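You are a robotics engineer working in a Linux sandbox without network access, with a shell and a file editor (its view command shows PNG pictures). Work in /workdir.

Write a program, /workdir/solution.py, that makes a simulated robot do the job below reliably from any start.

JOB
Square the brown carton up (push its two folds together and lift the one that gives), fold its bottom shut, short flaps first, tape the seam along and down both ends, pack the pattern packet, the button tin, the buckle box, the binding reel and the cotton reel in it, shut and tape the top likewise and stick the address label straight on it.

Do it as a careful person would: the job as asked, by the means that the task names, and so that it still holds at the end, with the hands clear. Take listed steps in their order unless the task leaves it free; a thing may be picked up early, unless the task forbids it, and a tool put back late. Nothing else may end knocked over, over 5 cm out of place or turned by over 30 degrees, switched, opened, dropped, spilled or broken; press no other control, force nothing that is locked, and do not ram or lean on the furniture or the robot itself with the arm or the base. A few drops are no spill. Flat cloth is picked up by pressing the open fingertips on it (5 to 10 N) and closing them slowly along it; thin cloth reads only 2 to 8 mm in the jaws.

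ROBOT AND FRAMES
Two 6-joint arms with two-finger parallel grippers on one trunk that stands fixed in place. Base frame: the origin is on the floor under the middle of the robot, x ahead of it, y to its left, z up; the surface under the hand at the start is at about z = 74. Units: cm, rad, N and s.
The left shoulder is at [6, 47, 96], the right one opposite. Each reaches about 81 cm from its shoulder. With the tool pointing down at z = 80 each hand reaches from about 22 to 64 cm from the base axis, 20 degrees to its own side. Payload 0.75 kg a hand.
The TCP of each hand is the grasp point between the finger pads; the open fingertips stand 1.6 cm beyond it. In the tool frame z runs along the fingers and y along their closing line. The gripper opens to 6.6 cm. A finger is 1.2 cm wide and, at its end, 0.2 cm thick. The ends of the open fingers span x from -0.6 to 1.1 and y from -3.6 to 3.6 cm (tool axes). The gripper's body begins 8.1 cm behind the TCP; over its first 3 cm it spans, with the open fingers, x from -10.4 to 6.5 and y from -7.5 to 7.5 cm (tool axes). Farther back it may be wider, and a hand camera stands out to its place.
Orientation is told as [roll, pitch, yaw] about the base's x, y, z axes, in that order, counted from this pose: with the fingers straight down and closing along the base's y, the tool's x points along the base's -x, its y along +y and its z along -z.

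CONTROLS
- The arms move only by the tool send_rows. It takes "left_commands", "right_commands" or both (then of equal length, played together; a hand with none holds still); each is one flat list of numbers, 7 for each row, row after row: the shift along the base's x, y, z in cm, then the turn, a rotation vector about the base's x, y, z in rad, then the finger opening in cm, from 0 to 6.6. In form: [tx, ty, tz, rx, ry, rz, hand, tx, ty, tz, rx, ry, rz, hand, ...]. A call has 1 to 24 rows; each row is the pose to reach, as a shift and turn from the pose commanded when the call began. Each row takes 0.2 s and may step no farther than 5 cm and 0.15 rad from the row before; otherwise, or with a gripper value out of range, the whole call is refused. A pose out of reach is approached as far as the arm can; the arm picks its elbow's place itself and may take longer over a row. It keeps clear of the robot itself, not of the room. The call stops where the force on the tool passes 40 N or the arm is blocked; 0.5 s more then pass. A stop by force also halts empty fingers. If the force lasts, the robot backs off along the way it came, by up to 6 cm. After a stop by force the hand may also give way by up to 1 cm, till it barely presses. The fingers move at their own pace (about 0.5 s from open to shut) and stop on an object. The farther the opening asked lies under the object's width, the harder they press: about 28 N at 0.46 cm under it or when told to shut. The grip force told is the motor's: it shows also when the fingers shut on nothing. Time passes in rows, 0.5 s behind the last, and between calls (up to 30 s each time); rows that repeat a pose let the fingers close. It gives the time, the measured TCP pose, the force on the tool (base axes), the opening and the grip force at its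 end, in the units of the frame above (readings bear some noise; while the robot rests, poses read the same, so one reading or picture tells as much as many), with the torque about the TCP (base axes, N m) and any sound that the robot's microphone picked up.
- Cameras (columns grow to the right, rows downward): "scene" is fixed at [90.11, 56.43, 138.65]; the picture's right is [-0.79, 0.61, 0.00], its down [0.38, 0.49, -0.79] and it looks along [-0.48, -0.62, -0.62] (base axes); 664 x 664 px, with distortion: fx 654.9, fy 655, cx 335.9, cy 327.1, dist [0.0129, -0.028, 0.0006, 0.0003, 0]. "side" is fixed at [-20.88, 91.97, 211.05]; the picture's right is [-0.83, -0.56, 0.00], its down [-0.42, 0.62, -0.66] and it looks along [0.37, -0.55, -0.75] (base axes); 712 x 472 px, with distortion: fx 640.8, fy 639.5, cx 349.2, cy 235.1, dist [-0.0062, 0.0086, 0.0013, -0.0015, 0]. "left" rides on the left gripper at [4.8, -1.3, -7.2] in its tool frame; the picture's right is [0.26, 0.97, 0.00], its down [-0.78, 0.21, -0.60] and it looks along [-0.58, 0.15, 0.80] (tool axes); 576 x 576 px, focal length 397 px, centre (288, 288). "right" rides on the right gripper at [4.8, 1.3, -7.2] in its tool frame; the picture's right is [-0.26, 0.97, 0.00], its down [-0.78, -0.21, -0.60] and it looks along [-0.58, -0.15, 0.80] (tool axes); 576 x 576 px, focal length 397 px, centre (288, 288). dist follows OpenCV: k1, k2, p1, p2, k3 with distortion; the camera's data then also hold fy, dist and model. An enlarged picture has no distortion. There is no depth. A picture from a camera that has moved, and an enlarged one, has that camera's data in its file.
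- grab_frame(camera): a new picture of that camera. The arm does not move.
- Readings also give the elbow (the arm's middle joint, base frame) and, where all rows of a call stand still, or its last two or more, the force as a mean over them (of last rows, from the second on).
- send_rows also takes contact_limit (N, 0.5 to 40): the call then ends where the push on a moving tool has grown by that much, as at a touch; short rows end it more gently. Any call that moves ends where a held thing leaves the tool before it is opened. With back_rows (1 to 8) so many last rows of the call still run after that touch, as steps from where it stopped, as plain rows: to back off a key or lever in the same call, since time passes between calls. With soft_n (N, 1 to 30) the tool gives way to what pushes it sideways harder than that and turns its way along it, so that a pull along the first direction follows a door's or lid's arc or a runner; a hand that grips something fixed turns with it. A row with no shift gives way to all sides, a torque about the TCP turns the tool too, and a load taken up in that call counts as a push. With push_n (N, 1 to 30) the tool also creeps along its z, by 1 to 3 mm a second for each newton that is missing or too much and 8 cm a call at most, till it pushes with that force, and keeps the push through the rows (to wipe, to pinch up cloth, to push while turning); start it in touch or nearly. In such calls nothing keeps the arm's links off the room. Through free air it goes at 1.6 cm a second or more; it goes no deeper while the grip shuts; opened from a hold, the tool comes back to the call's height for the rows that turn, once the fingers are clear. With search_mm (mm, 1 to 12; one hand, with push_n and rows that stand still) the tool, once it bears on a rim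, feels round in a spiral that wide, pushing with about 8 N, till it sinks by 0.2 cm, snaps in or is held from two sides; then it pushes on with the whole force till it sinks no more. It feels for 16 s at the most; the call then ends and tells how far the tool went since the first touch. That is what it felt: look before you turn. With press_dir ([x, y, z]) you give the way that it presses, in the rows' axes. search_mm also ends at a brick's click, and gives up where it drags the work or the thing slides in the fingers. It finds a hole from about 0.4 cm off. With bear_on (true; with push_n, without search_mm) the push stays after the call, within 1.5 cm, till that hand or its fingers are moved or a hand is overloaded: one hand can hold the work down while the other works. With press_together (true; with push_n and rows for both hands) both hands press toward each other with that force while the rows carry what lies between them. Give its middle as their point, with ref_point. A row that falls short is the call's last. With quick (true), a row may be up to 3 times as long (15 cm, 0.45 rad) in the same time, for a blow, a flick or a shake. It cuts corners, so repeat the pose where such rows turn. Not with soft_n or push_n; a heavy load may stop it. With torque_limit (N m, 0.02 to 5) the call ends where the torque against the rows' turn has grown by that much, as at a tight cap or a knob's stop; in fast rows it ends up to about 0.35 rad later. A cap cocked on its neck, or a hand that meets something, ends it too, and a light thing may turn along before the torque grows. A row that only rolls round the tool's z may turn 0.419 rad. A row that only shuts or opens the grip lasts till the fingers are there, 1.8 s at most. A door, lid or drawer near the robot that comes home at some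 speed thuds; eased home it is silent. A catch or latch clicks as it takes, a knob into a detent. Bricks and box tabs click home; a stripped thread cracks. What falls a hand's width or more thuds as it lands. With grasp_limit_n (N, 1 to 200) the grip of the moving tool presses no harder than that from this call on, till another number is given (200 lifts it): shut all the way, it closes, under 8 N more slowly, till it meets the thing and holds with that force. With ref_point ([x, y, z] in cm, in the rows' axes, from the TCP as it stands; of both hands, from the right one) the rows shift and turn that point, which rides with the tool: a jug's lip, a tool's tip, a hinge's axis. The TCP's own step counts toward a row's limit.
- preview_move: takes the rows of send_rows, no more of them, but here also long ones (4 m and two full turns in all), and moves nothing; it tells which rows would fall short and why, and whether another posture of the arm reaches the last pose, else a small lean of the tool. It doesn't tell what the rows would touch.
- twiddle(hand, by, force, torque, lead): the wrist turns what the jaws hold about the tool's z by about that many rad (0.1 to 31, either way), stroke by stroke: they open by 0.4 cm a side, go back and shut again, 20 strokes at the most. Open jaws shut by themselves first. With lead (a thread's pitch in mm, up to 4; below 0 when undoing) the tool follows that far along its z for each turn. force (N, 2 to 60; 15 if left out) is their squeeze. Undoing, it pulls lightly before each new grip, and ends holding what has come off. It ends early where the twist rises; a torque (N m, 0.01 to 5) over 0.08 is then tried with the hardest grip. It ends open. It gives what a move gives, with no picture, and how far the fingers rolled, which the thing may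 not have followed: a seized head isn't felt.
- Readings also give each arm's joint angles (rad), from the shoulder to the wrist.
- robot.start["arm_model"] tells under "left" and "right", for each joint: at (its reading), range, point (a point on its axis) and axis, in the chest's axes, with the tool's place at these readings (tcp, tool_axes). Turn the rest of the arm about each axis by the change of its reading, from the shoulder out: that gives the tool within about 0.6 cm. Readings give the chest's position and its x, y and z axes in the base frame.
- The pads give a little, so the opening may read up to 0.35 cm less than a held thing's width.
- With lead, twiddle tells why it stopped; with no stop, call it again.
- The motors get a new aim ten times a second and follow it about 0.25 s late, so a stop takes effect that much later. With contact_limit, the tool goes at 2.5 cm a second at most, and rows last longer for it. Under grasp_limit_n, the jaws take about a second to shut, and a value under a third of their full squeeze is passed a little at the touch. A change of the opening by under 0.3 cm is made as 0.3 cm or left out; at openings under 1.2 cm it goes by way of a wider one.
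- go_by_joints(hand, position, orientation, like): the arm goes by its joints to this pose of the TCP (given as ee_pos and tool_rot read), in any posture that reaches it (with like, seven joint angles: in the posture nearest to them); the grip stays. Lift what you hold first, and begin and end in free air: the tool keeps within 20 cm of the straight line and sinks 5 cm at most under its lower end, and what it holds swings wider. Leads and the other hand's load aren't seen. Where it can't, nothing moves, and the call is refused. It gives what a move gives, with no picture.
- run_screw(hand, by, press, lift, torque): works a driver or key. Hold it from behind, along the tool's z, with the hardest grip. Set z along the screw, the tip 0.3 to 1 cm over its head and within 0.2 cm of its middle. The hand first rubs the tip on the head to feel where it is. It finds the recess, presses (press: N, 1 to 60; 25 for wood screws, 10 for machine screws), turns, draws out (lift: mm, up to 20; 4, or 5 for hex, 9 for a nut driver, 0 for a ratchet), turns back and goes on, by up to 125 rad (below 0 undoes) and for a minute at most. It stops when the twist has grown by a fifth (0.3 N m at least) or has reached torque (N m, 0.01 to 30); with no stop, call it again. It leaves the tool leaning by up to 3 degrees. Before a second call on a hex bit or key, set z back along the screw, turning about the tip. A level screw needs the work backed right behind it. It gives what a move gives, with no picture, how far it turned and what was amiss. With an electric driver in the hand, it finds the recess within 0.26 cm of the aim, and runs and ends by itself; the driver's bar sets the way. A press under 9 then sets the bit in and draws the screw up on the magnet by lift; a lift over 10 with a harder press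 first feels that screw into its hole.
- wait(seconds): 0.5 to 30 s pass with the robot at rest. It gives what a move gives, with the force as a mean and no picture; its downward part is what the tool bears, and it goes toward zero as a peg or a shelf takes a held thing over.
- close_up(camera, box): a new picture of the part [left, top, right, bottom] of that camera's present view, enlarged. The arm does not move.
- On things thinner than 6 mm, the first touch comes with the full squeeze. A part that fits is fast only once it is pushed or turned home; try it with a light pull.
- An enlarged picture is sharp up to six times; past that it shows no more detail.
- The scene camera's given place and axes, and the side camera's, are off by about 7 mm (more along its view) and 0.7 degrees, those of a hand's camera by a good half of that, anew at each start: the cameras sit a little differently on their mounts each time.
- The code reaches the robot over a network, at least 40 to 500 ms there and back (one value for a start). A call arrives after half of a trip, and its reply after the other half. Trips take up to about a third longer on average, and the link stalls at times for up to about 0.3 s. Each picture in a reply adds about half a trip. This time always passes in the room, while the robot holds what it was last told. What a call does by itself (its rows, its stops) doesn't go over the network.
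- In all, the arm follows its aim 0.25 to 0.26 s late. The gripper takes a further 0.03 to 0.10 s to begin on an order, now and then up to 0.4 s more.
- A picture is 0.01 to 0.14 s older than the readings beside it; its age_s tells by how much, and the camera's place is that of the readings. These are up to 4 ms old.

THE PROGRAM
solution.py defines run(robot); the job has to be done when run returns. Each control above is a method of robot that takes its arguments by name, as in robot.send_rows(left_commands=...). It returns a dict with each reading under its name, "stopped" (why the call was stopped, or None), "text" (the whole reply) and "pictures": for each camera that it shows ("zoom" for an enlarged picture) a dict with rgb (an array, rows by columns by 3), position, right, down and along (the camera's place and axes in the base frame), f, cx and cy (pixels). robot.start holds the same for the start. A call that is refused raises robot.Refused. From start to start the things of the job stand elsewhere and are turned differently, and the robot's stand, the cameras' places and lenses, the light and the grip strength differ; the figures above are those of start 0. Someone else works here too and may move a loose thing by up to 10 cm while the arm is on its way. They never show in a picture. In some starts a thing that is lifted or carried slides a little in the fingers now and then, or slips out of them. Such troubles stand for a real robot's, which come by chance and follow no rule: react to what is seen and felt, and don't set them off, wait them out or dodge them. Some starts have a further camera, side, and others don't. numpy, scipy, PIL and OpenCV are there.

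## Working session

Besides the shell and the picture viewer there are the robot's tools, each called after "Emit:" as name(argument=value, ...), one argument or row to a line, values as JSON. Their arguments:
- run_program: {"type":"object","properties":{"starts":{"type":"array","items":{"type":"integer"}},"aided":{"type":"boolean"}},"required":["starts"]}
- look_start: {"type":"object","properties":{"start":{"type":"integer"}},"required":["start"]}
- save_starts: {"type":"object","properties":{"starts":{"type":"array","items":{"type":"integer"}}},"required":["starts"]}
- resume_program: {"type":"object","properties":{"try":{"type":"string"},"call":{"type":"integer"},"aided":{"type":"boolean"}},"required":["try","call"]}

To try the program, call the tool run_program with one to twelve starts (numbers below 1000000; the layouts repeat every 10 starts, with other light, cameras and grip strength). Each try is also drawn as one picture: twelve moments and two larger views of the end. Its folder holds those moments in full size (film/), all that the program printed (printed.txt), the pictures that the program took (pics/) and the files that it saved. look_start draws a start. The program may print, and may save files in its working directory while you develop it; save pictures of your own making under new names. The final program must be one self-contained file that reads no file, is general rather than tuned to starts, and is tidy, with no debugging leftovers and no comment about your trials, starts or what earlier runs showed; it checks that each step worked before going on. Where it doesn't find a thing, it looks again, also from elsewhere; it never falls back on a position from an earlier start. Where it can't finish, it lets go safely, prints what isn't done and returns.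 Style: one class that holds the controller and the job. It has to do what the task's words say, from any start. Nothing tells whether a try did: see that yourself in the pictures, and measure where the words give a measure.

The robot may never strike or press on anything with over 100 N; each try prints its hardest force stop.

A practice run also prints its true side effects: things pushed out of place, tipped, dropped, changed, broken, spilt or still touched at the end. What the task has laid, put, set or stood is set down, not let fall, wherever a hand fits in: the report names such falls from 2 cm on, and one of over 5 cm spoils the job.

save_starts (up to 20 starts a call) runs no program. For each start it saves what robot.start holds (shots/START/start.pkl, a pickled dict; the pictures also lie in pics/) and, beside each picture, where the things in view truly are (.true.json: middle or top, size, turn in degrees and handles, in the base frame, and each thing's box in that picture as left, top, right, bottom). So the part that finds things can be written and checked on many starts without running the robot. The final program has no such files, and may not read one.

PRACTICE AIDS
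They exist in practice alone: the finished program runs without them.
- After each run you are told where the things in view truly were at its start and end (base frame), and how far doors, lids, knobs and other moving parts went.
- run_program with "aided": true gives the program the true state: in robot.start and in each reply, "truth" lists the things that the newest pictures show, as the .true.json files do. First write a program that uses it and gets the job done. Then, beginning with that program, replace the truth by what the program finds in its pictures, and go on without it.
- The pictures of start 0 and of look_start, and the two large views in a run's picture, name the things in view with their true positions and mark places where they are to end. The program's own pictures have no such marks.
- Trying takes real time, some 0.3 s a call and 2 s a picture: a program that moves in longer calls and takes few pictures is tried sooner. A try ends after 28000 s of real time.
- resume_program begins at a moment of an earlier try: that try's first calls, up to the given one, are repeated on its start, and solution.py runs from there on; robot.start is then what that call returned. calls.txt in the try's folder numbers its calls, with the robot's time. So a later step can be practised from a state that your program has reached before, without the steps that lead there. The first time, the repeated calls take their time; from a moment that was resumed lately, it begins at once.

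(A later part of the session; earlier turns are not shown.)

```bash
cd /workdir && cat src/20_look.py src/30_square.py
```

```text
    # ---------------------------------------------------------------- looking

    def seen(self, camera, picture):
        """A picture as a view from its camera's given place; a hand camera's is told in tool axes."""
        rgb, f, centre = picture["rgb"], picture["f"], vec(picture["cx"], picture["cy"])
        if "dist" in picture:
            lens = [np.array([[f, 0, centre[0]], [0, fy, centre[1]], [0, 0, 1]]) for fy in (picture["fy"], f)]
            rgb = cv2.undistort(rgb, lens[0], vec(*picture["dist"]), None, lens[1])
        light, red, yellow, self.white[camera] = tones(rgb, self.white.get(camera))
        axes = Rotation.from_matrix(np.transpose([picture["right"], picture["down"], picture["along"]])).as_matrix()
        view = SimpleNamespace(origin=vec(*picture["position"]), axes=axes, f=f, centre=centre, light=light, red=red, yellow=yellow)
        if camera in HANDS:
            view.joints = self.joints(camera) - self.offset[camera]
            if camera in self.lens:
                view.origin, view.axes = self.lens[camera].origin, self.lens[camera].axes
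            else:
                R = Rotation.from_euler("xyz", self.reply[camera + "_tool_rot"]).as_matrix() @ np.diag([-1.0, 1.0, -1.0])
                view.origin, view.axes = (view.origin - self.reply[camera + "_ee_pos"]) @ R, R.T @ axes
        return view

    def snap(self, camera, target=None, reach=20):
        """A new view; a fixed camera's is enlarged to what lies within reach of a target."""
        if camera in HANDS or target is None:
            return self.seen(camera, self.robot.grab_frame(camera=camera)["pictures"][camera])
        lens = self.lens[camera]
        half = min(reach * lens.f / np.linalg.norm(target - lens.origin), min(lens.size) / 2 - 1)
        middle = np.clip(project(lens, target), half, vec(*lens.size) - half)
        box = [int(x) for x in (*(middle - half), *(middle + half))]
        return self.seen(camera, self.robot.close_up(camera=camera, box=box)["pictures"]["zoom"])

    def view(self, camera, target=None, reach=20):
        """A new view from the camera's true place; what the hands hide is NaN."""
        view, solids = moved(self.snap(camera, target, reach), self.mount[camera]), []
        if camera in HANDS:
            view = carried(view, *self.pose(camera))
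        for hand in HANDS:
            p, R = self.pose(hand)
            body = [part.reshape(-1, 3) for part in np.split(OUTLINE.reshape(2, -1, 3), [4, 8, 13], axis=1)[1:] if hand != camera]
            solids += [p + part @ R.T for part in body + fingers(self.reply[hand + "_finger_gap"], 7)]
        hidden = grown(covered(view, solids), 9 if camera in HANDS else 4)
        view.light[hidden] = view.red[hidden] = view.yellow[hidden] = np.nan
        return view

    def outlooks(self, hand, target, near=24, far=42):
        """Poses within easy reach from which a hand's camera has a target in sight above the fingers, the nearest first."""
        lens, chance, poses = self.lens[hand], np.random.default_rng(0), []
        for _ in range(900):
            along = turn(heading(chance.uniform(0, 360)), chance.uniform(0, 42)) @ -UP
            right = unit(np.cross(heading(chance.uniform(0, 360)), along))
            R = turn(right, -chance.uniform(10, 22)) @ np.transpose([right, np.cross(along, right), along]) @ lens.axes.T
            p = target - along * chance.uniform(near, far) - R @ lens.origin
            q = postures(hand, p, R)[0]
            if stretch(hand, p, R) < 58 and room(q) > 0.25 and q[4] > 0.45 and abs(q[3]) < 1.3 and not self.headroom(hand, p, R):
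                poses.append((np.abs(q - self.planned[hand]).sum(), q))
        return [q for _, q in sorted(poses, key=lambda pose: pose[0])]

    @staticmethod
    def varied(postures, count):
        """The first of some postures, and those that differ most from the ones taken before."""
        taken = postures[:1]
        while 0 < len(taken) < count:
            taken.append(max(postures, key=lambda q: min(np.linalg.norm((q - other) * (3, 3, 3, 1.5, 1.5, 0.7)) for other in taken)))
        return taken

    def park(self, *hands):
        """Take hands up and aside, out of the way and out of the fixed cameras' sight."""
        self.swing(**{h: (vec(32, -MIRROR[h] * 52, 108), tool_axes(-UP, heading(90))) for h in hands})

    def find(self, sought, hand, around, reach=35):
        """Roughly where a thing lies and how it is turned, from the fixed cameras and, failing those, from a hand's."""
        views = [self.view(camera, around, reach) for camera in self.fixed]
        for tries, q in enumerate(self.varied(self.outlooks(hand, around, 30, 45), 5) + [None]):
            place, shown = search(views, sought, around, reach)
            self.note(f"search {sought.name} {place} {shown:.2f}")
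            if shown > max(0.4 - 0.1 * tries, 0.15):
                return place
            if q is not None:
                self.swing(**{hand: forward(hand, q)})
                views.append(self.view(hand))
        raise Trouble(f"the {sought.name} is not to be seen")

    def close_in(self, sought, hand, place, approach, cameras=()):
        """Bring a hand up to a thing until its camera shows the thing just where it is expected; gives x, y, yaw and height."""
        height = sought.shape.__defaults__
        for _ in range(6):
            approach(*place[:3])
            around = vec(*place[:2], sought.height)
            views = [self.view(camera, around) for camera in (hand, *cameras)]
            x, against, length = match(views, sought.masks, sought.shape, [[*place[:3], *height]], [3, 3, 15, 0.3], (1.2, 4, 12))
            if against > 0.25 or length < 6:
                self.park(hand)
                place = self.find(sought, hand, around, 25)
            elif np.linalg.norm((x - [*place[:3], 0]) * (1, 1, 0.1, 0)) > 2:
                place = x
            else:
                return x
        raise Trouble(f"the {sought.name} cannot be made out from close by")

    def calibrate(self):
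        """From many views of the flat carton, learn the errors of both arms and of all cameras, and where the table is free."""
        for _ in range(3):
            self.park(*HANDS)
            carton = self.find(FLAT_CARTON, "left", vec(42, 0, TABLE))
            middle, series = vec(*carton[:2], TABLE) - heading(carton[2]) * WIDE / 2, {}
            before = {camera: self.snap(camera, middle, 26) for camera in self.fixed}
            for hand in HANDS:
                series[hand] = []
                for q in sorted(self.varied(self.outlooks(hand, middle, 27), 7), key=lambda q: q[5]):
                    self.swing(**{hand: (*forward(hand, q), OPEN)})
                    series[hand].append(self.snap(hand))
                self.park(hand)
            carton, errors, against = arm_errors(series, carton)
            mounts = {camera: camera_error([before[camera], self.snap(camera, middle, 26)], lying(*carton)) for camera in self.fixed}
            self.note(f"calibrated {carton} {against:.3f} {errors['left'][:6]} {errors['right'][:6]} {vec(*(100 * m[1] for m in mounts.values()))}")
            if against < 0.06 and min(doubt for _, doubt in mounts.values()) < 0.1:
                break
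        else:
            raise Trouble("the views of the flat carton do not agree")
        self.fixed = [camera for camera in self.fixed if mounts[camera][1] < 0.1]
        self.mount.update({camera: mounts[camera][0] for camera in self.fixed})
        maps = []
        for hand in HANDS:
            self.offset[hand], self.mount[hand] = np.radians(errors[hand][:6]), errors[hand][6:]
            self.adopt(hand)
            for view in series[hand]:
                view = carried(moved(view, self.mount[hand]), *forward(hand, view.joints + self.offset[hand]))
                maps.append(overhead(view, (view.light > 0.6) | card_masks(view)[0], TABLE + 0.5))
        self.free = np.nansum(maps, axis=0) > 0.35 * np.isfinite(maps).sum(axis=0)
        self.rim, self.along = vec(*carton[:2], TABLE), heading(carton[2])

    def locate(self, shape, guesses, spread, hands=(), reach=22):
        """Fit a shape of the carton to new pictures; the hands named go and look too if those leave a doubt."""
        middle = np.mean(shape(*guesses[0]), axis=(0, 1))
        views = [self.view(camera, middle, reach) for camera in self.fixed]
        looks = [(hand, q) for hand in hands for q in self.varied(self.outlooks(hand, middle, 34, 46), 2)]
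        for hand, q in looks + [(None, None)]:
            x, against, length = match(views, card_masks, shape, guesses, spread, (2.5, 6, 14))
            if against < 0.1 and length > 25:
                return x
            if hand:
                self.swing(**{hand: forward(hand, q)})
                views.append(self.view(hand))
                self.park(hand)
        raise Trouble("the carton is not as it should be")

    def sight(self, flaps=None, hands=(), slack=2.0):
        """Look where the standing carton is now; its upper flaps are about as told: far, left, near, right."""
        guess = [*self.rim[:2], azimuth(self.along), self.shear, *(self.flaps if flaps is None else flaps)]
        x = self.locate(standing(self.rim[2]), [guess], [slack, slack, 4 * slack, 5 * slack, 10, 10, 10, 10], hands)
        self.place(vec(*x[:2], self.rim[2]), x[2], x[3], x[4:])

    def place(self, rim, yaw, shear, flaps):
        """Keep in mind where the carton stands, and keep the hands' ways clear of it."""
        self.rim, self.along, self.shear, self.flaps = rim, heading(yaw), shear, vec(*flaps)
        lean = np.maximum(-sind(self.flaps), 0).reshape(2, 2).max(axis=0) * FLAP
        self.blocks["carton"] = (rim, self.along, LONG / 2 + lean[1] + abs(cosd(shear)) * WIDE / 2, WIDE / 2 + lean[0],
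                                 rim[2] + FLAP * cosd(self.flaps).max())

    # ---------------------------------------------------------------- squaring the carton

    @staticmethod
    def leaning(inward, lean, cube_inward=True):
        """Tool axes: fingers down, their tips leaning toward `inward`, closing across that direction."""
        z = inward * sind(lean) - UP * cosd(lean)
        return tool_axes(z, np.cross(inward, UP) * (1 if cube_inward else -1))

    def left_fold(self, hands=HANDS):
        """Look where the flat carton lies now, and give the middle of its left fold."""
        x, y, yaw = self.locate(lying, [[*self.rim[:2], azimuth(self.along)]], [4, 4, 10], hands, 30)
        self.rim, self.along = vec(x, y, TABLE), heading(yaw)
        return self.rim + self.along * LONG / 2

    def free_run(self, start, way, half_width):
        """How far the table is free from a place on, in a strip."""
        steps = np.arange(1.0, 12, 0.2)
        strip = start + steps[:, None, None] * way + np.linspace(-half_width, half_width, 21)[:, None] * np.cross(way, UP)
        cells = np.clip(((strip[..., :2] - GRID[0, 0]) / STEP).round().astype(int), 0, np.subtract(self.free.shape, 1))
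        return steps[np.argmax(np.append((~self.free[cells[..., 0], cells[..., 1]]).sum(axis=1)[:-1] > 2, True))]

    def make_room(self):
        """Slide the flat carton until a hand fits in beside each fold, and give the middle of the left one."""
        gun = self.gun = self.find(TAPE_GUN, "right", vec(42, -36, TABLE))
        roll = vec(*gun[:2], TABLE) + turn(UP, gun[2]) @ ROLL
        for tries in range(4, -1, -1):
            fold, left = self.left_fold(), self.along
            other = fold - left * (LONG + WIDE)
            gaps = [self.free_run(fold, left, 4), self.free_run(other, -left, 4)]
            if abs((roll - other) @ np.cross(left, UP)) < ROLL_RADIUS + 4:
                gaps[1] = min(gaps[1], (other - roll) @ left - ROLL_RADIUS - 5)
            by = np.clip(min(4 - min(gaps), abs(gaps[0] - gaps[1]) / 2), 0, 8) * np.sign(gaps[0] - gaps[1])
            self.note(f"gaps {vec(*gaps)} by {by:.1f} gun {gun}")
            if min(gaps) > 2.8 or abs(by) < 0.6 or not tries:
                return fold
            self.drag(fold, left, by * 1.2)

    def drag(self, fold, left, by):
        """Slide the flat carton to the left, or to the right, with the fingertips of one hand on top of it."""
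        hand, way = ("right", left) if by > 0 else ("left", -left)
        R = self.leaning(way, 15)
        spot = fold - left * (28 if by > 0 else 9) + UP * 1.0
        self.swing(**{hand: (*at_tip(spot + UP * 6, R, -EDGE), OPEN)})
        self.move(1.5, **{hand: at_tip(spot + UP * 0.3, R, -EDGE)})
        force = way * 3 - UP * 6
        self.follow(1.0, **{hand: [(*at_tip(spot, R, -EDGE), OPEN, -UP * 6), (*at_tip(spot + left * by, R, -EDGE), OPEN, force)]})
        self.move(**{hand: at_tip(spot + left * by + UP * 7, R, -EDGE)})

    def both(self, holds, step=4.0):
        return self.follow(step, left=[h[0] for h in holds], right=[h[1] for h in holds])

    def square_up(self, fold, left, over=139):
        """Push the folds together and lift the right one. `fold` is the left one's middle, `left` points to it from the other."""
        def hold(angle, tilt, force, back=0.0):
            """Both hands with the carton opened by `angle` and its left corner raised by `tilt` about the edge on the table."""
            shift = -left * np.interp(angle, [40, 90], [0, drift]) - UP * np.interp(angle, [40, 90], [0, 0.6])
            a = near + shift + LONG * (left * (cosd(tilt) - 1) + UP * sind(tilt)) + left * back
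            b = far + shift + WIDE * (left * (1 - cosd(angle - tilt)) + UP * (sind(angle - tilt) - sind(2))) - left * back
            along = unit(b - a) * force
            return ((*at_tip(a, self.leaning(-left, max(22, angle - tilt - 37)), EDGE), SPREAD, along - UP * 2 * (angle < 15 and force > 0)),
                    (*at_tip(b, self.leaning(left, np.interp(angle, [2, 8, 90, 150], [16, 23, 30, 40])), EDGE), SPREAD, -along))

        def apart():
            return np.linalg.norm(self.tips("left", EDGE) - self.tips("right", EDGE))

        drift = np.clip(fold[1] - 19, np.clip(4 - self.free_run(fold, left, 12), -4, 0), 11)
        stop, lifter = self.leaning(-left, 22), self.leaning(left, 16)
        near, far = fold + left * 1.9, fold - left * (LONG + WIDE + 2.1)
        self.swing(left=(*at_tip(near + UP * 9, stop, -EDGE), SPREAD), right=(*at_tip(far + UP * 9, lifter, -EDGE), SPREAD))
        if np.linalg.norm(self.left_fold(()) - fold) > 1:
            return
        self.move(left=at_tip(near + UP * 2, stop, -EDGE), right=at_tip(far + UP * 2, lifter, -EDGE))
        self.settle(*HANDS)
        self.land(left=at_tip(near, stop, -EDGE), right=at_tip(far, lifter, -EDGE))
        table = {h: self.tips(h, -EDGE)[2] for h in HANDS}
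        # The carton only gives if the fingertips' leading edges meet the folds just where their two layers join.
        for hover in ((0.05, 0.48), (0.1, 0.62), (0.0, 0.35)):
            for _ in range(2):
                self.move(**{h: self.shifted(h, UP * (table[h] + dz - self.tips(h, -EDGE)[2])) for h, dz in zip(HANDS, hover)})
            self.move(0.6, right=self.shifted("right", left * (apart() - LONG - WIDE + 1.0)))
            near, far, flat = self.tips("left", EDGE), self.tips("right", EDGE), apart()
            self.both([hold(a, 0, f) for a, f in [(2, 8), (3, 14), (5, 16), (8, 18), (11, 20), (14, 21), (17, 21), (20, 18), (23, 16), (26, 14)]], 1.5)
            self.note(f"lifted {near[2] - table['left']:.2f} {far[2] - table['right']:.2f} {flat:.2f} {apart():.2f}")
            if apart() < flat - 0.55:
                break
            self.both([hold(14, 0, 14), hold(5, 0, 12), hold(2, 0, 6), hold(2, 0, 0), hold(2, 0, 0, 0.7)], 1.5)
        else:
            self.move(**{h: self.shifted(h, UP * 8) for h in HANDS})
            return
        self.both([hold(a, 0, np.interp(a, [17, 38], [20, 5])) for a in range(29, 42, 3)] + [hold(a, (a - 42) * 0.66, 3) for a in range(46, 96, 5)])
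        self.both([hold(a, (a - 42) * 0.66, 3) for a in np.linspace(96, over, 13)])
        self.note("over", fold - left * 22 + UP * 8)
        self.both([hold(a, t, 0) for a, t in zip(np.linspace(over, 92, 12), np.linspace((over - 42) * 0.66, 22, 12))])
        p, R = self.aim["right"]
        self.both([(hold(92, t, 0)[0], (p - left * out + UP * out / 2, R)) for t, out in ((20, 2), (17, 5), (14, 8))])
        self.follow(1.0, left=[self.shifted("left", left * 3), self.shifted("left", left * 5 + UP * 3)])
        self.note("free", fold - left * 22 + UP * 8)

    def square(self):
        """Open the flat carton into a tube and stand that on its top flaps."""
        for _ in range(4):
            self.square_up(self.make_room(), self.along)
            opened = (self.tips("left") - self.rim) @ self.along - LONG / 2 - 4
            self.park(*HANDS)
            guesses = [[*(self.rim + self.along * shift)[:2], azimuth(self.along), shear] for shift, shear in ((opened, 75), (0, 30), (0, 2))]
            x, y, yaw, shear = self.locate(lying, guesses, [4, 4, 10, 15], HANDS, 28)
            self.rim, self.along = vec(x, y, TABLE), heading(yaw)
            if shear > 12:
                break
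        if shear < 50:
            raise Trouble("the carton does not stay open")
        self.stand_up(self.rim, self.along, shear, vec(39.5, 0, TABLE), 100)
        self.sight(hands=HANDS, slack=3)

    def stand_up(self, base, along, angle, place, yaw):
        """Pinch the upper bottom flap of the lying tube and raise it until the tube stands on its top flaps."""
        axis, slant = np.cross(along, UP), UP * sind(angle) - along * cosd(angle)
        centre, hinge = base + slant * WIDE / 2, base + slant * WIDE + UP * CARD * 1.5 - axis * HIGH / 2
        lever = UP * (WIDE + CARD) - axis * (HIGH + FLAP)

        def pinch(hinge, R, gap, back=0.0):
            z = R @ (axis * cosd(20) - along * sind(20))
            return hinge - R @ axis * 5.0 - z * back, tool_axes(z, R @ UP), gap

        self.blocks["carton"] = (centre, along, 13.5, 12.6, TABLE + 15.5)
        R = turn(along, 20)
        self.swing(left=pinch(hinge - UP * 0.8, R, OPEN, 7))
        self.move(2, left=pinch(hinge - UP * 0.8, R, OPEN))
        self.follow(left=[pinch(hinge + UP * dz, R, gap) for dz, gap in ((0, 5), (1, 3), (2, 0), (3, 0))])
        self.note("pinched", centre)
        path = []
        for f in np.linspace(0, 1, 15):
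            R = turn(UP, (yaw - azimuth(along)) * f) @ turn(along, 20 + 70 * f)
            spot = hinge + (place + heading(yaw - 90) * WIDE / 2 - hinge) * f
            spot[2] = TABLE + (R @ lever)[2] + np.interp(f, [0, 0.8, 1], [2.5, 2.5, 1.6])
            path.append(pinch(spot, R, 0))
        self.follow(left=path)
        self.note("up", place + UP * 14)
        self.grip("left", 5)
        self.move(left=self.shifted("left", UP * 5 + heading(yaw) * 3 - heading(yaw - 90) * 2))
        self.place(place + UP * (FLAP + HIGH + 0.1), yaw, 180 - angle + 8, [0] * 4)
        self.park("left")
```

```bash
cd /workdir && cat src/40_turn.py src/70_pack.py src/80_label.py src/85_job.py
```

```text
    # ---------------------------------------------------------------- flaps

    @staticmethod
    def endwise(hand, out, lean, aside=0.0):
        """Tool axes: closing line along `out`, the hand leaning back toward `out` and by `aside` toward its camera."""
        camera = np.cross(out, UP) * MIRROR[hand]
        return tool_axes(-UP - out * np.tan(np.radians(lean)) - camera * np.tan(np.radians(aside)), -out * MIRROR[hand])

    def near_hinge(self):
        """The middle of the crease of the long flap on the robot's side."""
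        return self.rim + heading(azimuth(self.along) + 180 - self.shear) * WIDE / 2

    def anchor(self, hand):
        """Pinch the long flap on the robot's side."""
        own, roll = -self.along * MIRROR[hand], turn(self.along, self.flaps[2])
        hinge = self.near_hinge() + np.cross(UP, self.along) * CARD / 2
        R = roll @ tool_axes(-UP * cosd(25) - own * sind(25), np.cross(own, UP))
        spot = hinge + roll @ UP * 4.8 + own * 1.5
        self.swing(**{hand: (spot + roll @ UP * 5, R, OPEN)})
        self.move(2, **{hand: (spot, R)})
        self.grip(hand, 0)

    def fold_short(self, hand, corner, out, start, over):
        """Fold in the short flap whose hinge has its middle at `corner`, starting next to the corner that is held."""
        side = np.cross(UP, out) * MIRROR[hand]

        def push(angle, clear=0.0, force=4.0):
            along, normal = UP * cosd(angle) - out * sind(angle), out * cosd(angle) + UP * sind(angle)
            R = self.endwise(hand, out, 28, np.interp(angle, [35, 90], [-12, 8]))
            spot = corner + side * np.interp(angle, [35, 80], [start, 1.5]) + along * np.interp(angle, [30, 90], [6.2, 5.5])
            return (*at_tip(spot + normal * (CARD + clear), R), 0, -normal * force)

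        self.swing(**{hand: push(0, 5, 0)[:3]})
        self.move(**{hand: push(0, 3, 0)})
        self.settle(hand)
        self.follow(1.5, **{hand: [push(0, 0, 0)] + [push(a) for a in (0, 10, 20, 30)]})
        self.note("30", corner)
        self.follow(1.5, **{hand: [push(a) for a in range(40, 91, 10)]})
        self.note("90", corner)
        self.follow(1.5, **{hand: [push(a, 0, 6) for a in np.linspace(100, over, 6)]})
        self.note("over", corner)
        self.follow(2, **{hand: [push(a, 0, 0) for a in (120, 100, 80, 60)] + [push(60, 9, 0)]})
        self.note("let", corner)

    def fold_shorts(self):
        """Fold in both short flaps at once."""
        def push(angle, clear=0.0, force=0.0):
            return [self.on_flap(rim + out * LONG / 2 - UP * 0.4, out, angle, self.endwise(hand, out, 28), np.interp(angle, [30, 90], [6.2, 5.5]),
                                 clear, force=force) for hand, out in zip(HANDS, (along, -along))]

        rim, along = self.rim, self.along
        self.swing(**{h: goal[:3] for h, goal in zip(HANDS, push(0, 4))})
        self.both([push(0)] + [push(a, 0, 4) for a in range(0, 91, 10)], 1.5)
        self.note("90", rim)
        self.both([push(a, 0, 6) for a in np.linspace(100, 130, 4)], 1.5)
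        self.note("over", rim)
        self.both([push(a) for a in (120, 100, 80, 60)] + [push(60, 7)], 2)
        self.note("let", rim)

    def draw_round(self, place, yaw):
        """Slide the carton to a place and a direction by the flap that the right hand pinches."""
        (p, R), centre, along = self.aim["right"], self.rim, self.along
        turns = [(f, turn(UP, (yaw - azimuth(along)) * f)) for f in np.linspace(0, 1, 10)]
        self.follow(2, right=[(centre + (place - centre) * vec(f, f, 0) + T @ (p - centre) + UP * 0.2, T @ R) for f, T in turns])
        self.grip("right", 3.2)
        self.move(right=self.shifted("right", self.aim["right"][1][:, 2] * -7))
        self.place(vec(*place[:2], centre[2]), yaw, self.shear, self.flaps)

    def on_flap(self, hinge, out, angle, R, radius, clear=0.0, gap=0.0, force=0.0):
        """Fingertips on the outer face of a flap that is folded in by `angle`."""
        along, normal = UP * cosd(angle) - out * sind(angle), out * cosd(angle) + UP * sind(angle)
        return (*at_tip(hinge + along * radius + normal * (CARD + clear), R), gap, -normal * force)

    def fold_long(self, splay=0.0):
        """Hold the short flaps flat and fold the long ones over them; the left hand stays on those, a finger on each."""
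        rim, along, across = self.rim, self.along, np.cross(self.along, UP)
        hinge = rim + across * (WIDE + CARD) / 2 + along * 7.5
        seam = along

        def astride(angle, radius, gap, down=0.0, out=0.0, lever=0.0):
            roll = turn(seam, -angle)
            R = roll @ tool_axes(-seam * sind(48) - UP * cosd(48), np.cross(seam, UP))
            return (*at_tip(hinge + seam * out + roll @ UP * radius + across * lever * sind(splay), R), gap, -UP * down)

        def press(height, force=0.0):
            R = tool_axes(along * sind(34) - UP * cosd(34), -across)
            return (*at_tip(rim - along * 6.5 - across * 2.5 + UP * height, R), 0, -UP * force)

        def near(angle, clear=0.0, force=0.0):
            R = turn(along, -10) @ tool_axes(along * sind(33) - UP * cosd(33), -across)
            return self.on_flap(rim - across * WIDE / 2 + along * 0.5, -across, angle, R, np.interp(angle, [50, 90], [6, 5.3]), clear, force=force)

        def far(angle, clear=0.0, force=0.0):
            R = tool_axes(-along * sind(40) - UP * cosd(40), across)
            return self.on_flap(rim + across * WIDE / 2 + along * 6, across, angle, R, np.interp(angle, [50, 90], [6, 5.3]), clear, force=force)

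        self.swing(right=press(8)[:3], left=astride(0, 7, OPEN, 0, 7, 7)[:3])
        self.move(2, right=press(4), left=astride(0, 4, OPEN, 0, 0, 5.5))
        self.follow(1.2, right=[press(4), press(3), press(-0.3, 5)], left=[astride(0, 4, 3.2, 0, 0, 4), astride(0, 3, 3.2, 0, 0, 1.5), astride(0, 0, 3.2, 6)])
        self.follow(1.5, left=[astride(a, a / 27, 3.2, 6) for a in (11, 22, 33)] + [astride(33, 1.6, gap, 4) for gap in (1.5, 0, 0)]
                    + [astride(a, 1.6, 0, 4) for a in (41, 49)])
        self.note("49", rim, 18)
        self.follow(right=[press(3), press(8.5)])
        self.sight([49, 85, -splay, 85])
        rim, along, across = self.rim, self.along, np.cross(self.along, UP)
        p, R, gap, _ = near(-splay, 3)
        self.follow(right=[(p + UP * 3, R, gap), (p, R), near(-splay)])
        more = 0.0
        for angles in ((0, 10, 20), (30, 40, 50), (62, 76, 90)):
            forces = [np.interp(a, [0, 15, 90], [3, 6, 10]) + more for a in angles]
            self.follow(1.2, right=[near(a, 0, f) for a, f in zip(angles, forces)],
                        left=[(*astride(49, 1.6, 0)[:3], -UP * 4 - across * f * cosd(a)) for a, f in zip(angles, forces)])
            more = np.clip(more + 1.5 * (self.pose("left")[0] - self.aim["left"][0] + self.aim["right"][0] - self.pose("right")[0]) @ across, 0, 6)
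            self.note(f"near {more:.1f}", rim, 18)
        self.follow(1.5, left=[astride(46, 2, 0), astride(33, 2, 0), astride(33, 2.5, 2), astride(30, 5, 2, 0, 7)])
        self.note("off", rim, 18)
        p, R, gap, _ = far(10, 3)
        self.follow(left=[(p + along * 7 + UP * 2, R, 0), (p, R)])
        angles = (15, 30, 45, 60, 75, 90)
        forces = np.interp(angles, [15, 45, 90], [1, 5, 11])
        self.follow(1.2, left=[far(a, 0, f) for a, f in zip(angles, forces)],
                    right=[(*near(90)[:3], -UP * 14 + across * f * cosd(a) / 2) for a, f in zip(angles, forces)])
        self.note("far90", rim, 18)
        p, R, _, force = far(90, 0, 11)
        tip = p + R[:, 2] * TIP
        self.follow(1.0, left=[(*at_tip(tip, turn(along, roll) @ R, 0, gap / 2), gap, force * more)
                               for roll, gap, more in ((14, 0, 1), (14, 1.5, 1), (14, 3, 1), (14, 4.6, 1), (7, 4.6, 1.1), (0, 4.6, 1.3))])
        self.move(right=self.shifted("right", UP * 6 - along * 6 - across * 6))
        self.place(rim, azimuth(along), self.shear, [90] * 4)
        self.note("held", rim, 18)

    def fold_bottom(self):
        """Fold the short flaps one by one while the other hand holds the tube, then the long ones."""
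        for hand, other in (HANDS[::-1], HANDS):
            self.anchor(other)
            self.sight()
            out = -self.along * MIRROR[hand]
            self.fold_short(hand, self.near_hinge() + out * LONG / 2 + np.cross(self.along, UP) * WIDE / 2 - UP * 0.4, out, -5.8, 135)
            self.park(hand)
            self.flaps[2 + int(MIRROR[hand])], self.shear = 66, 92
            if other == "left":
                self.grip(other, 4)
                self.move(left=self.shifted(other, UP * 6 - out * 12))
            self.sight(hands=[hand])
        self.draw_round(vec(39, -5, 0), 146)
        self.sight(hands=["left"])
        self.fold_long()

    # ---------------------------------------------------------------- packing

    def spread(self):
        """Bend both long flaps outward, so that a hand gets in between them."""
        def push(angle, clear=0.0, force=0.0, rise=0.0):
            hands = []
            for hand in HANDS:
                out, own = np.cross(along, UP) * MIRROR[hand], -along * MIRROR[hand]
                R = tool_axes(-UP * cosd(28) - own * sind(28), np.cross(own, UP))
                hands.append(self.on_flap(rim + out * WIDE / 2 + own / 2 + UP * rise, -out, angle, R, 5.3, clear, force=force))
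            return hands

        rim, along = self.rim, self.along
        left, right = push(0, 1.8, 0, 5)
        self.swing(left=(left[0] + UP * 2 + along * 4, left[1], 0), right=(right[0] + UP * 2 - along * 4, right[1], 0))
        self.both([(left, right), push(0, 1.8)])
        self.both([push(a, 0, np.interp(a, [0, 15, 90], [0, 5, 10])) for a in (0, 10, 20, 30, 38, 45)], 1.2)
        self.both([push(35), push(20), push(5, 1), push(5, 1, 0, 6)], 2)
        self.move(**{h: self.shifted(h, UP * 4 - along * MIRROR[h] * 10) for h in HANDS})
        self.place(rim, azimuth(along), self.shear, [-SPLAY, 0] * 2)
        self.note("spread", rim)

    def put_in(self, name):
        """Take one of the goods from above and set it down at its place in the carton."""
        def taking(x, y, yaw, support=BOARD):
            """Of the ways to grip the thing, the one that is easy to reach and keeps the hand clear."""
            def effort(pose):
                q = postures("left", *pose)[0]
                return (np.abs(q - easy).sum() + 3 * max(stretch("left", *pose) - 55, 0) + 20 * max(0.45 - q[4], 0.2 - room(q), 0)
                        + 5 * (self.headroom("left", *pose, 4, 0) > 0))

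            yaws = np.arange(0, 360, 15) if good.mark else (yaw, yaw + 180)
            return min((at_tip(vec(x, y, support) + T @ hold, T @ R_put) for T in (turn(UP, a - azimuth(self.along)) for a in yaws)), key=effort)

        def approach(x, y, yaw):
            R = taking(x, y, yaw)[1]
            self.swing(left=(vec(x, y, sought.height) - R @ vec(-2, 0, 11), R, OPEN))

        good = GOODS[name]
        sought = Sought(name, colour_masks(good.colour), good_shape(good), BOARD + good.size[2], [0] if good.mark else range(0, 180, 10))
        R_put = tool_axes(-UP * cosd(good.lean) - self.along * sind(good.lean), np.cross(self.along, UP))
        hold = self.along * good.grip + UP * max(1.5, good.size[2] - 0.8) + R_put[:, 2] * 0.7
        spot = vec(*self.rim[:2], TABLE + 2 * CARD + good.level) + self.along * good.place
        easy = postures("left", *at_tip(spot + hold, R_put))[0]
        for _ in range(4):
            place = self.close_in(sought, "left", self.find(sought, "left", vec(48, 38, TABLE)), approach)
            p, R = taking(*place[:3], BOARD if place[3] > BOARD - 0.5 else TABLE)
            self.follow(2.5, left=[(p + UP * 6, R), (p + UP * 2.6, R)])
            self.settle("left", within=0.15)
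            self.move(1.0, left=(p, R))
            self.grip("left", 0, grasp_limit_n=15)
            self.move(2, left=(p + UP * 8, R))
            self.note(f"{name} gap {self.reply['left_finger_gap']}", p, 14, ["left"])
            if -0.7 < self.reply["left_finger_gap"] - good.size[1] < 0.3:
                break
            self.move(2, left=(p + UP * 0.2, R))
            self.grip("left", OPEN)
            self.move(2, left=(p + UP * 8, R))
        else:
            raise Trouble(f"the {name} is not caught")
        p, R = at_tip(spot + hold, R_put)
        self.load["left"] = [(block(spot + UP * good.size[2] / 2, turn(UP, azimuth(self.along)), good.size) - p) @ R]
        above = p + UP * (HIGH + FLAP + 2 - good.level)
        self.swing(left=(above, R))
        self.follow(1.5, left=[(p + UP * 6, R), (p + UP * 3, R)])
        self.settle("left")
        self.move(0.7, left=(p - UP * 0.1, R))
        self.note("put", spot + UP * 10, 18, ["left"])
        self.grip("left", min(good.size[1] + 1.4, OPEN))
        del self.load["left"]
        self.follow(2, left=[(p + UP * 5, R), (above, R)])

    def pack(self):
        self.spread()
        for name in GOODS:
            self.park(*HANDS)
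            self.sight()
            self.put_in(name)
        self.grip("left", 0, grasp_limit_n=200)
        self.park(*HANDS)

    def shut_top(self):
        self.sight([-SPLAY, 0] * 2, HANDS)
        self.fold_shorts()
        self.park("left")
        self.flaps = vec(-SPLAY, 66, -SPLAY, 66)
        self.anchor("right")
        self.draw_round(vec(39, -5, 0), 146)
        self.sight([-SPLAY, 66] * 2, ["left"])
        self.fold_long(SPLAY)

    # ---------------------------------------------------------------- labelling

    @staticmethod
    def by_label(centre, way, rise=0.0, back=0.0, gap=None):
        """The right hand's pose with the near end of a label between its fingers; `way` runs along the label."""
        return (*at_tip(centre - way * (3.9 + back) + UP * (0.4 + rise), tool_axes(way * cosd(25) - UP * sind(25), UP)), gap)

    def take_label(self):
        def approach(x, y, yaw):
            pose = self.by_label(vec(x, y, FEEDER), heading(yaw), 8, 4, 4.5)
            if self.planned["right"][4] > 0:
                self.park("right")
                self.rewind("right", *pose[:2], 1)
            self.move(right=pose)

        place = self.find(ADDRESS_LABEL, "right", vec(*self.gun[:2], FEEDER), 25)
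        x, y, yaw, height = self.close_in(ADDRESS_LABEL, "right", place, approach, self.fixed)
        centre, way = vec(x, y, height), heading(yaw)
        self.move(2, right=self.by_label(centre, way, 0, 4))
        self.settle("right")
        self.move(1, right=self.by_label(centre, way))
        self.grip("right", 0)
        self.note("shut", centre, 9, ["right"])
        self.follow(0.8, right=[self.by_label(centre, way, rise) for rise in (1.1, 3.6)])
        self.move(2, right=self.by_label(centre, way, 12))
        self.note("lifted", centre + UP * 8, 12, ["right"])

    def label(self):
        """Lay the label on the top beside the seam, let go of it and press it on."""
        self.take_label()
        self.sight([90] * 4)
        way, side = -self.along, np.cross(UP, self.along)
        centre = self.rim + UP * 0.25 + side * 3.2
        self.follow(3, right=[self.by_label(centre + side * 6 + way * 8, way, 12), self.by_label(centre, way, 9)])
        self.settle("right")
        self.note("over", centre, 12, ["right"])
        self.follow(1.0, right=[self.by_label(centre, way, rise) for rise in (3.6, 1.6, 0.7)])
        self.note("laid", centre, 12, ["right"])
        self.follow(1.0, right=[self.by_label(centre, way, rise, back, 1.5) for rise, back in ((1.3, 0), (1.6, 1.5), (1.9, 4.5))])
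        self.move(2, right=self.by_label(centre, way, 10, 6.5))
        self.move(right=self.shifted("right", vec(5, -22, 4)))
        self.park("right")
        self.note("let", centre, 12, ["right"])
        R = self.leaning(-heading(100), 30)
        self.swing(left=(*at_tip(centre + UP * 4, R), 0))
        for a, b in ((4, 2.2), (4, -2.2), (0, 0), (-4, -2.2), (-4, 2.2)):
            spot = centre + way * a + side * b
            self.follow(1.0, left=[at_tip(spot + UP * 1.5, R), (*at_tip(spot + UP * 0.2, R), 0, -UP * 5), at_tip(spot + UP * 1.5, R)])
        self.park("left")
        self.note("pressed", centre, 12)

    # ---------------------------------------------------------------- the job

    def steps(self):
        return [("find the carton", self.calibrate), ("square the carton up", self.square), ("fold the bottom shut", self.fold_bottom),
                ("tape the bottom", self.tape), ("turn the carton over", self.turn_over), ("pack the goods", self.pack),
                ("shut the top", self.shut_top), ("tape the top", self.tape), ("stick the label on", self.label)]
```

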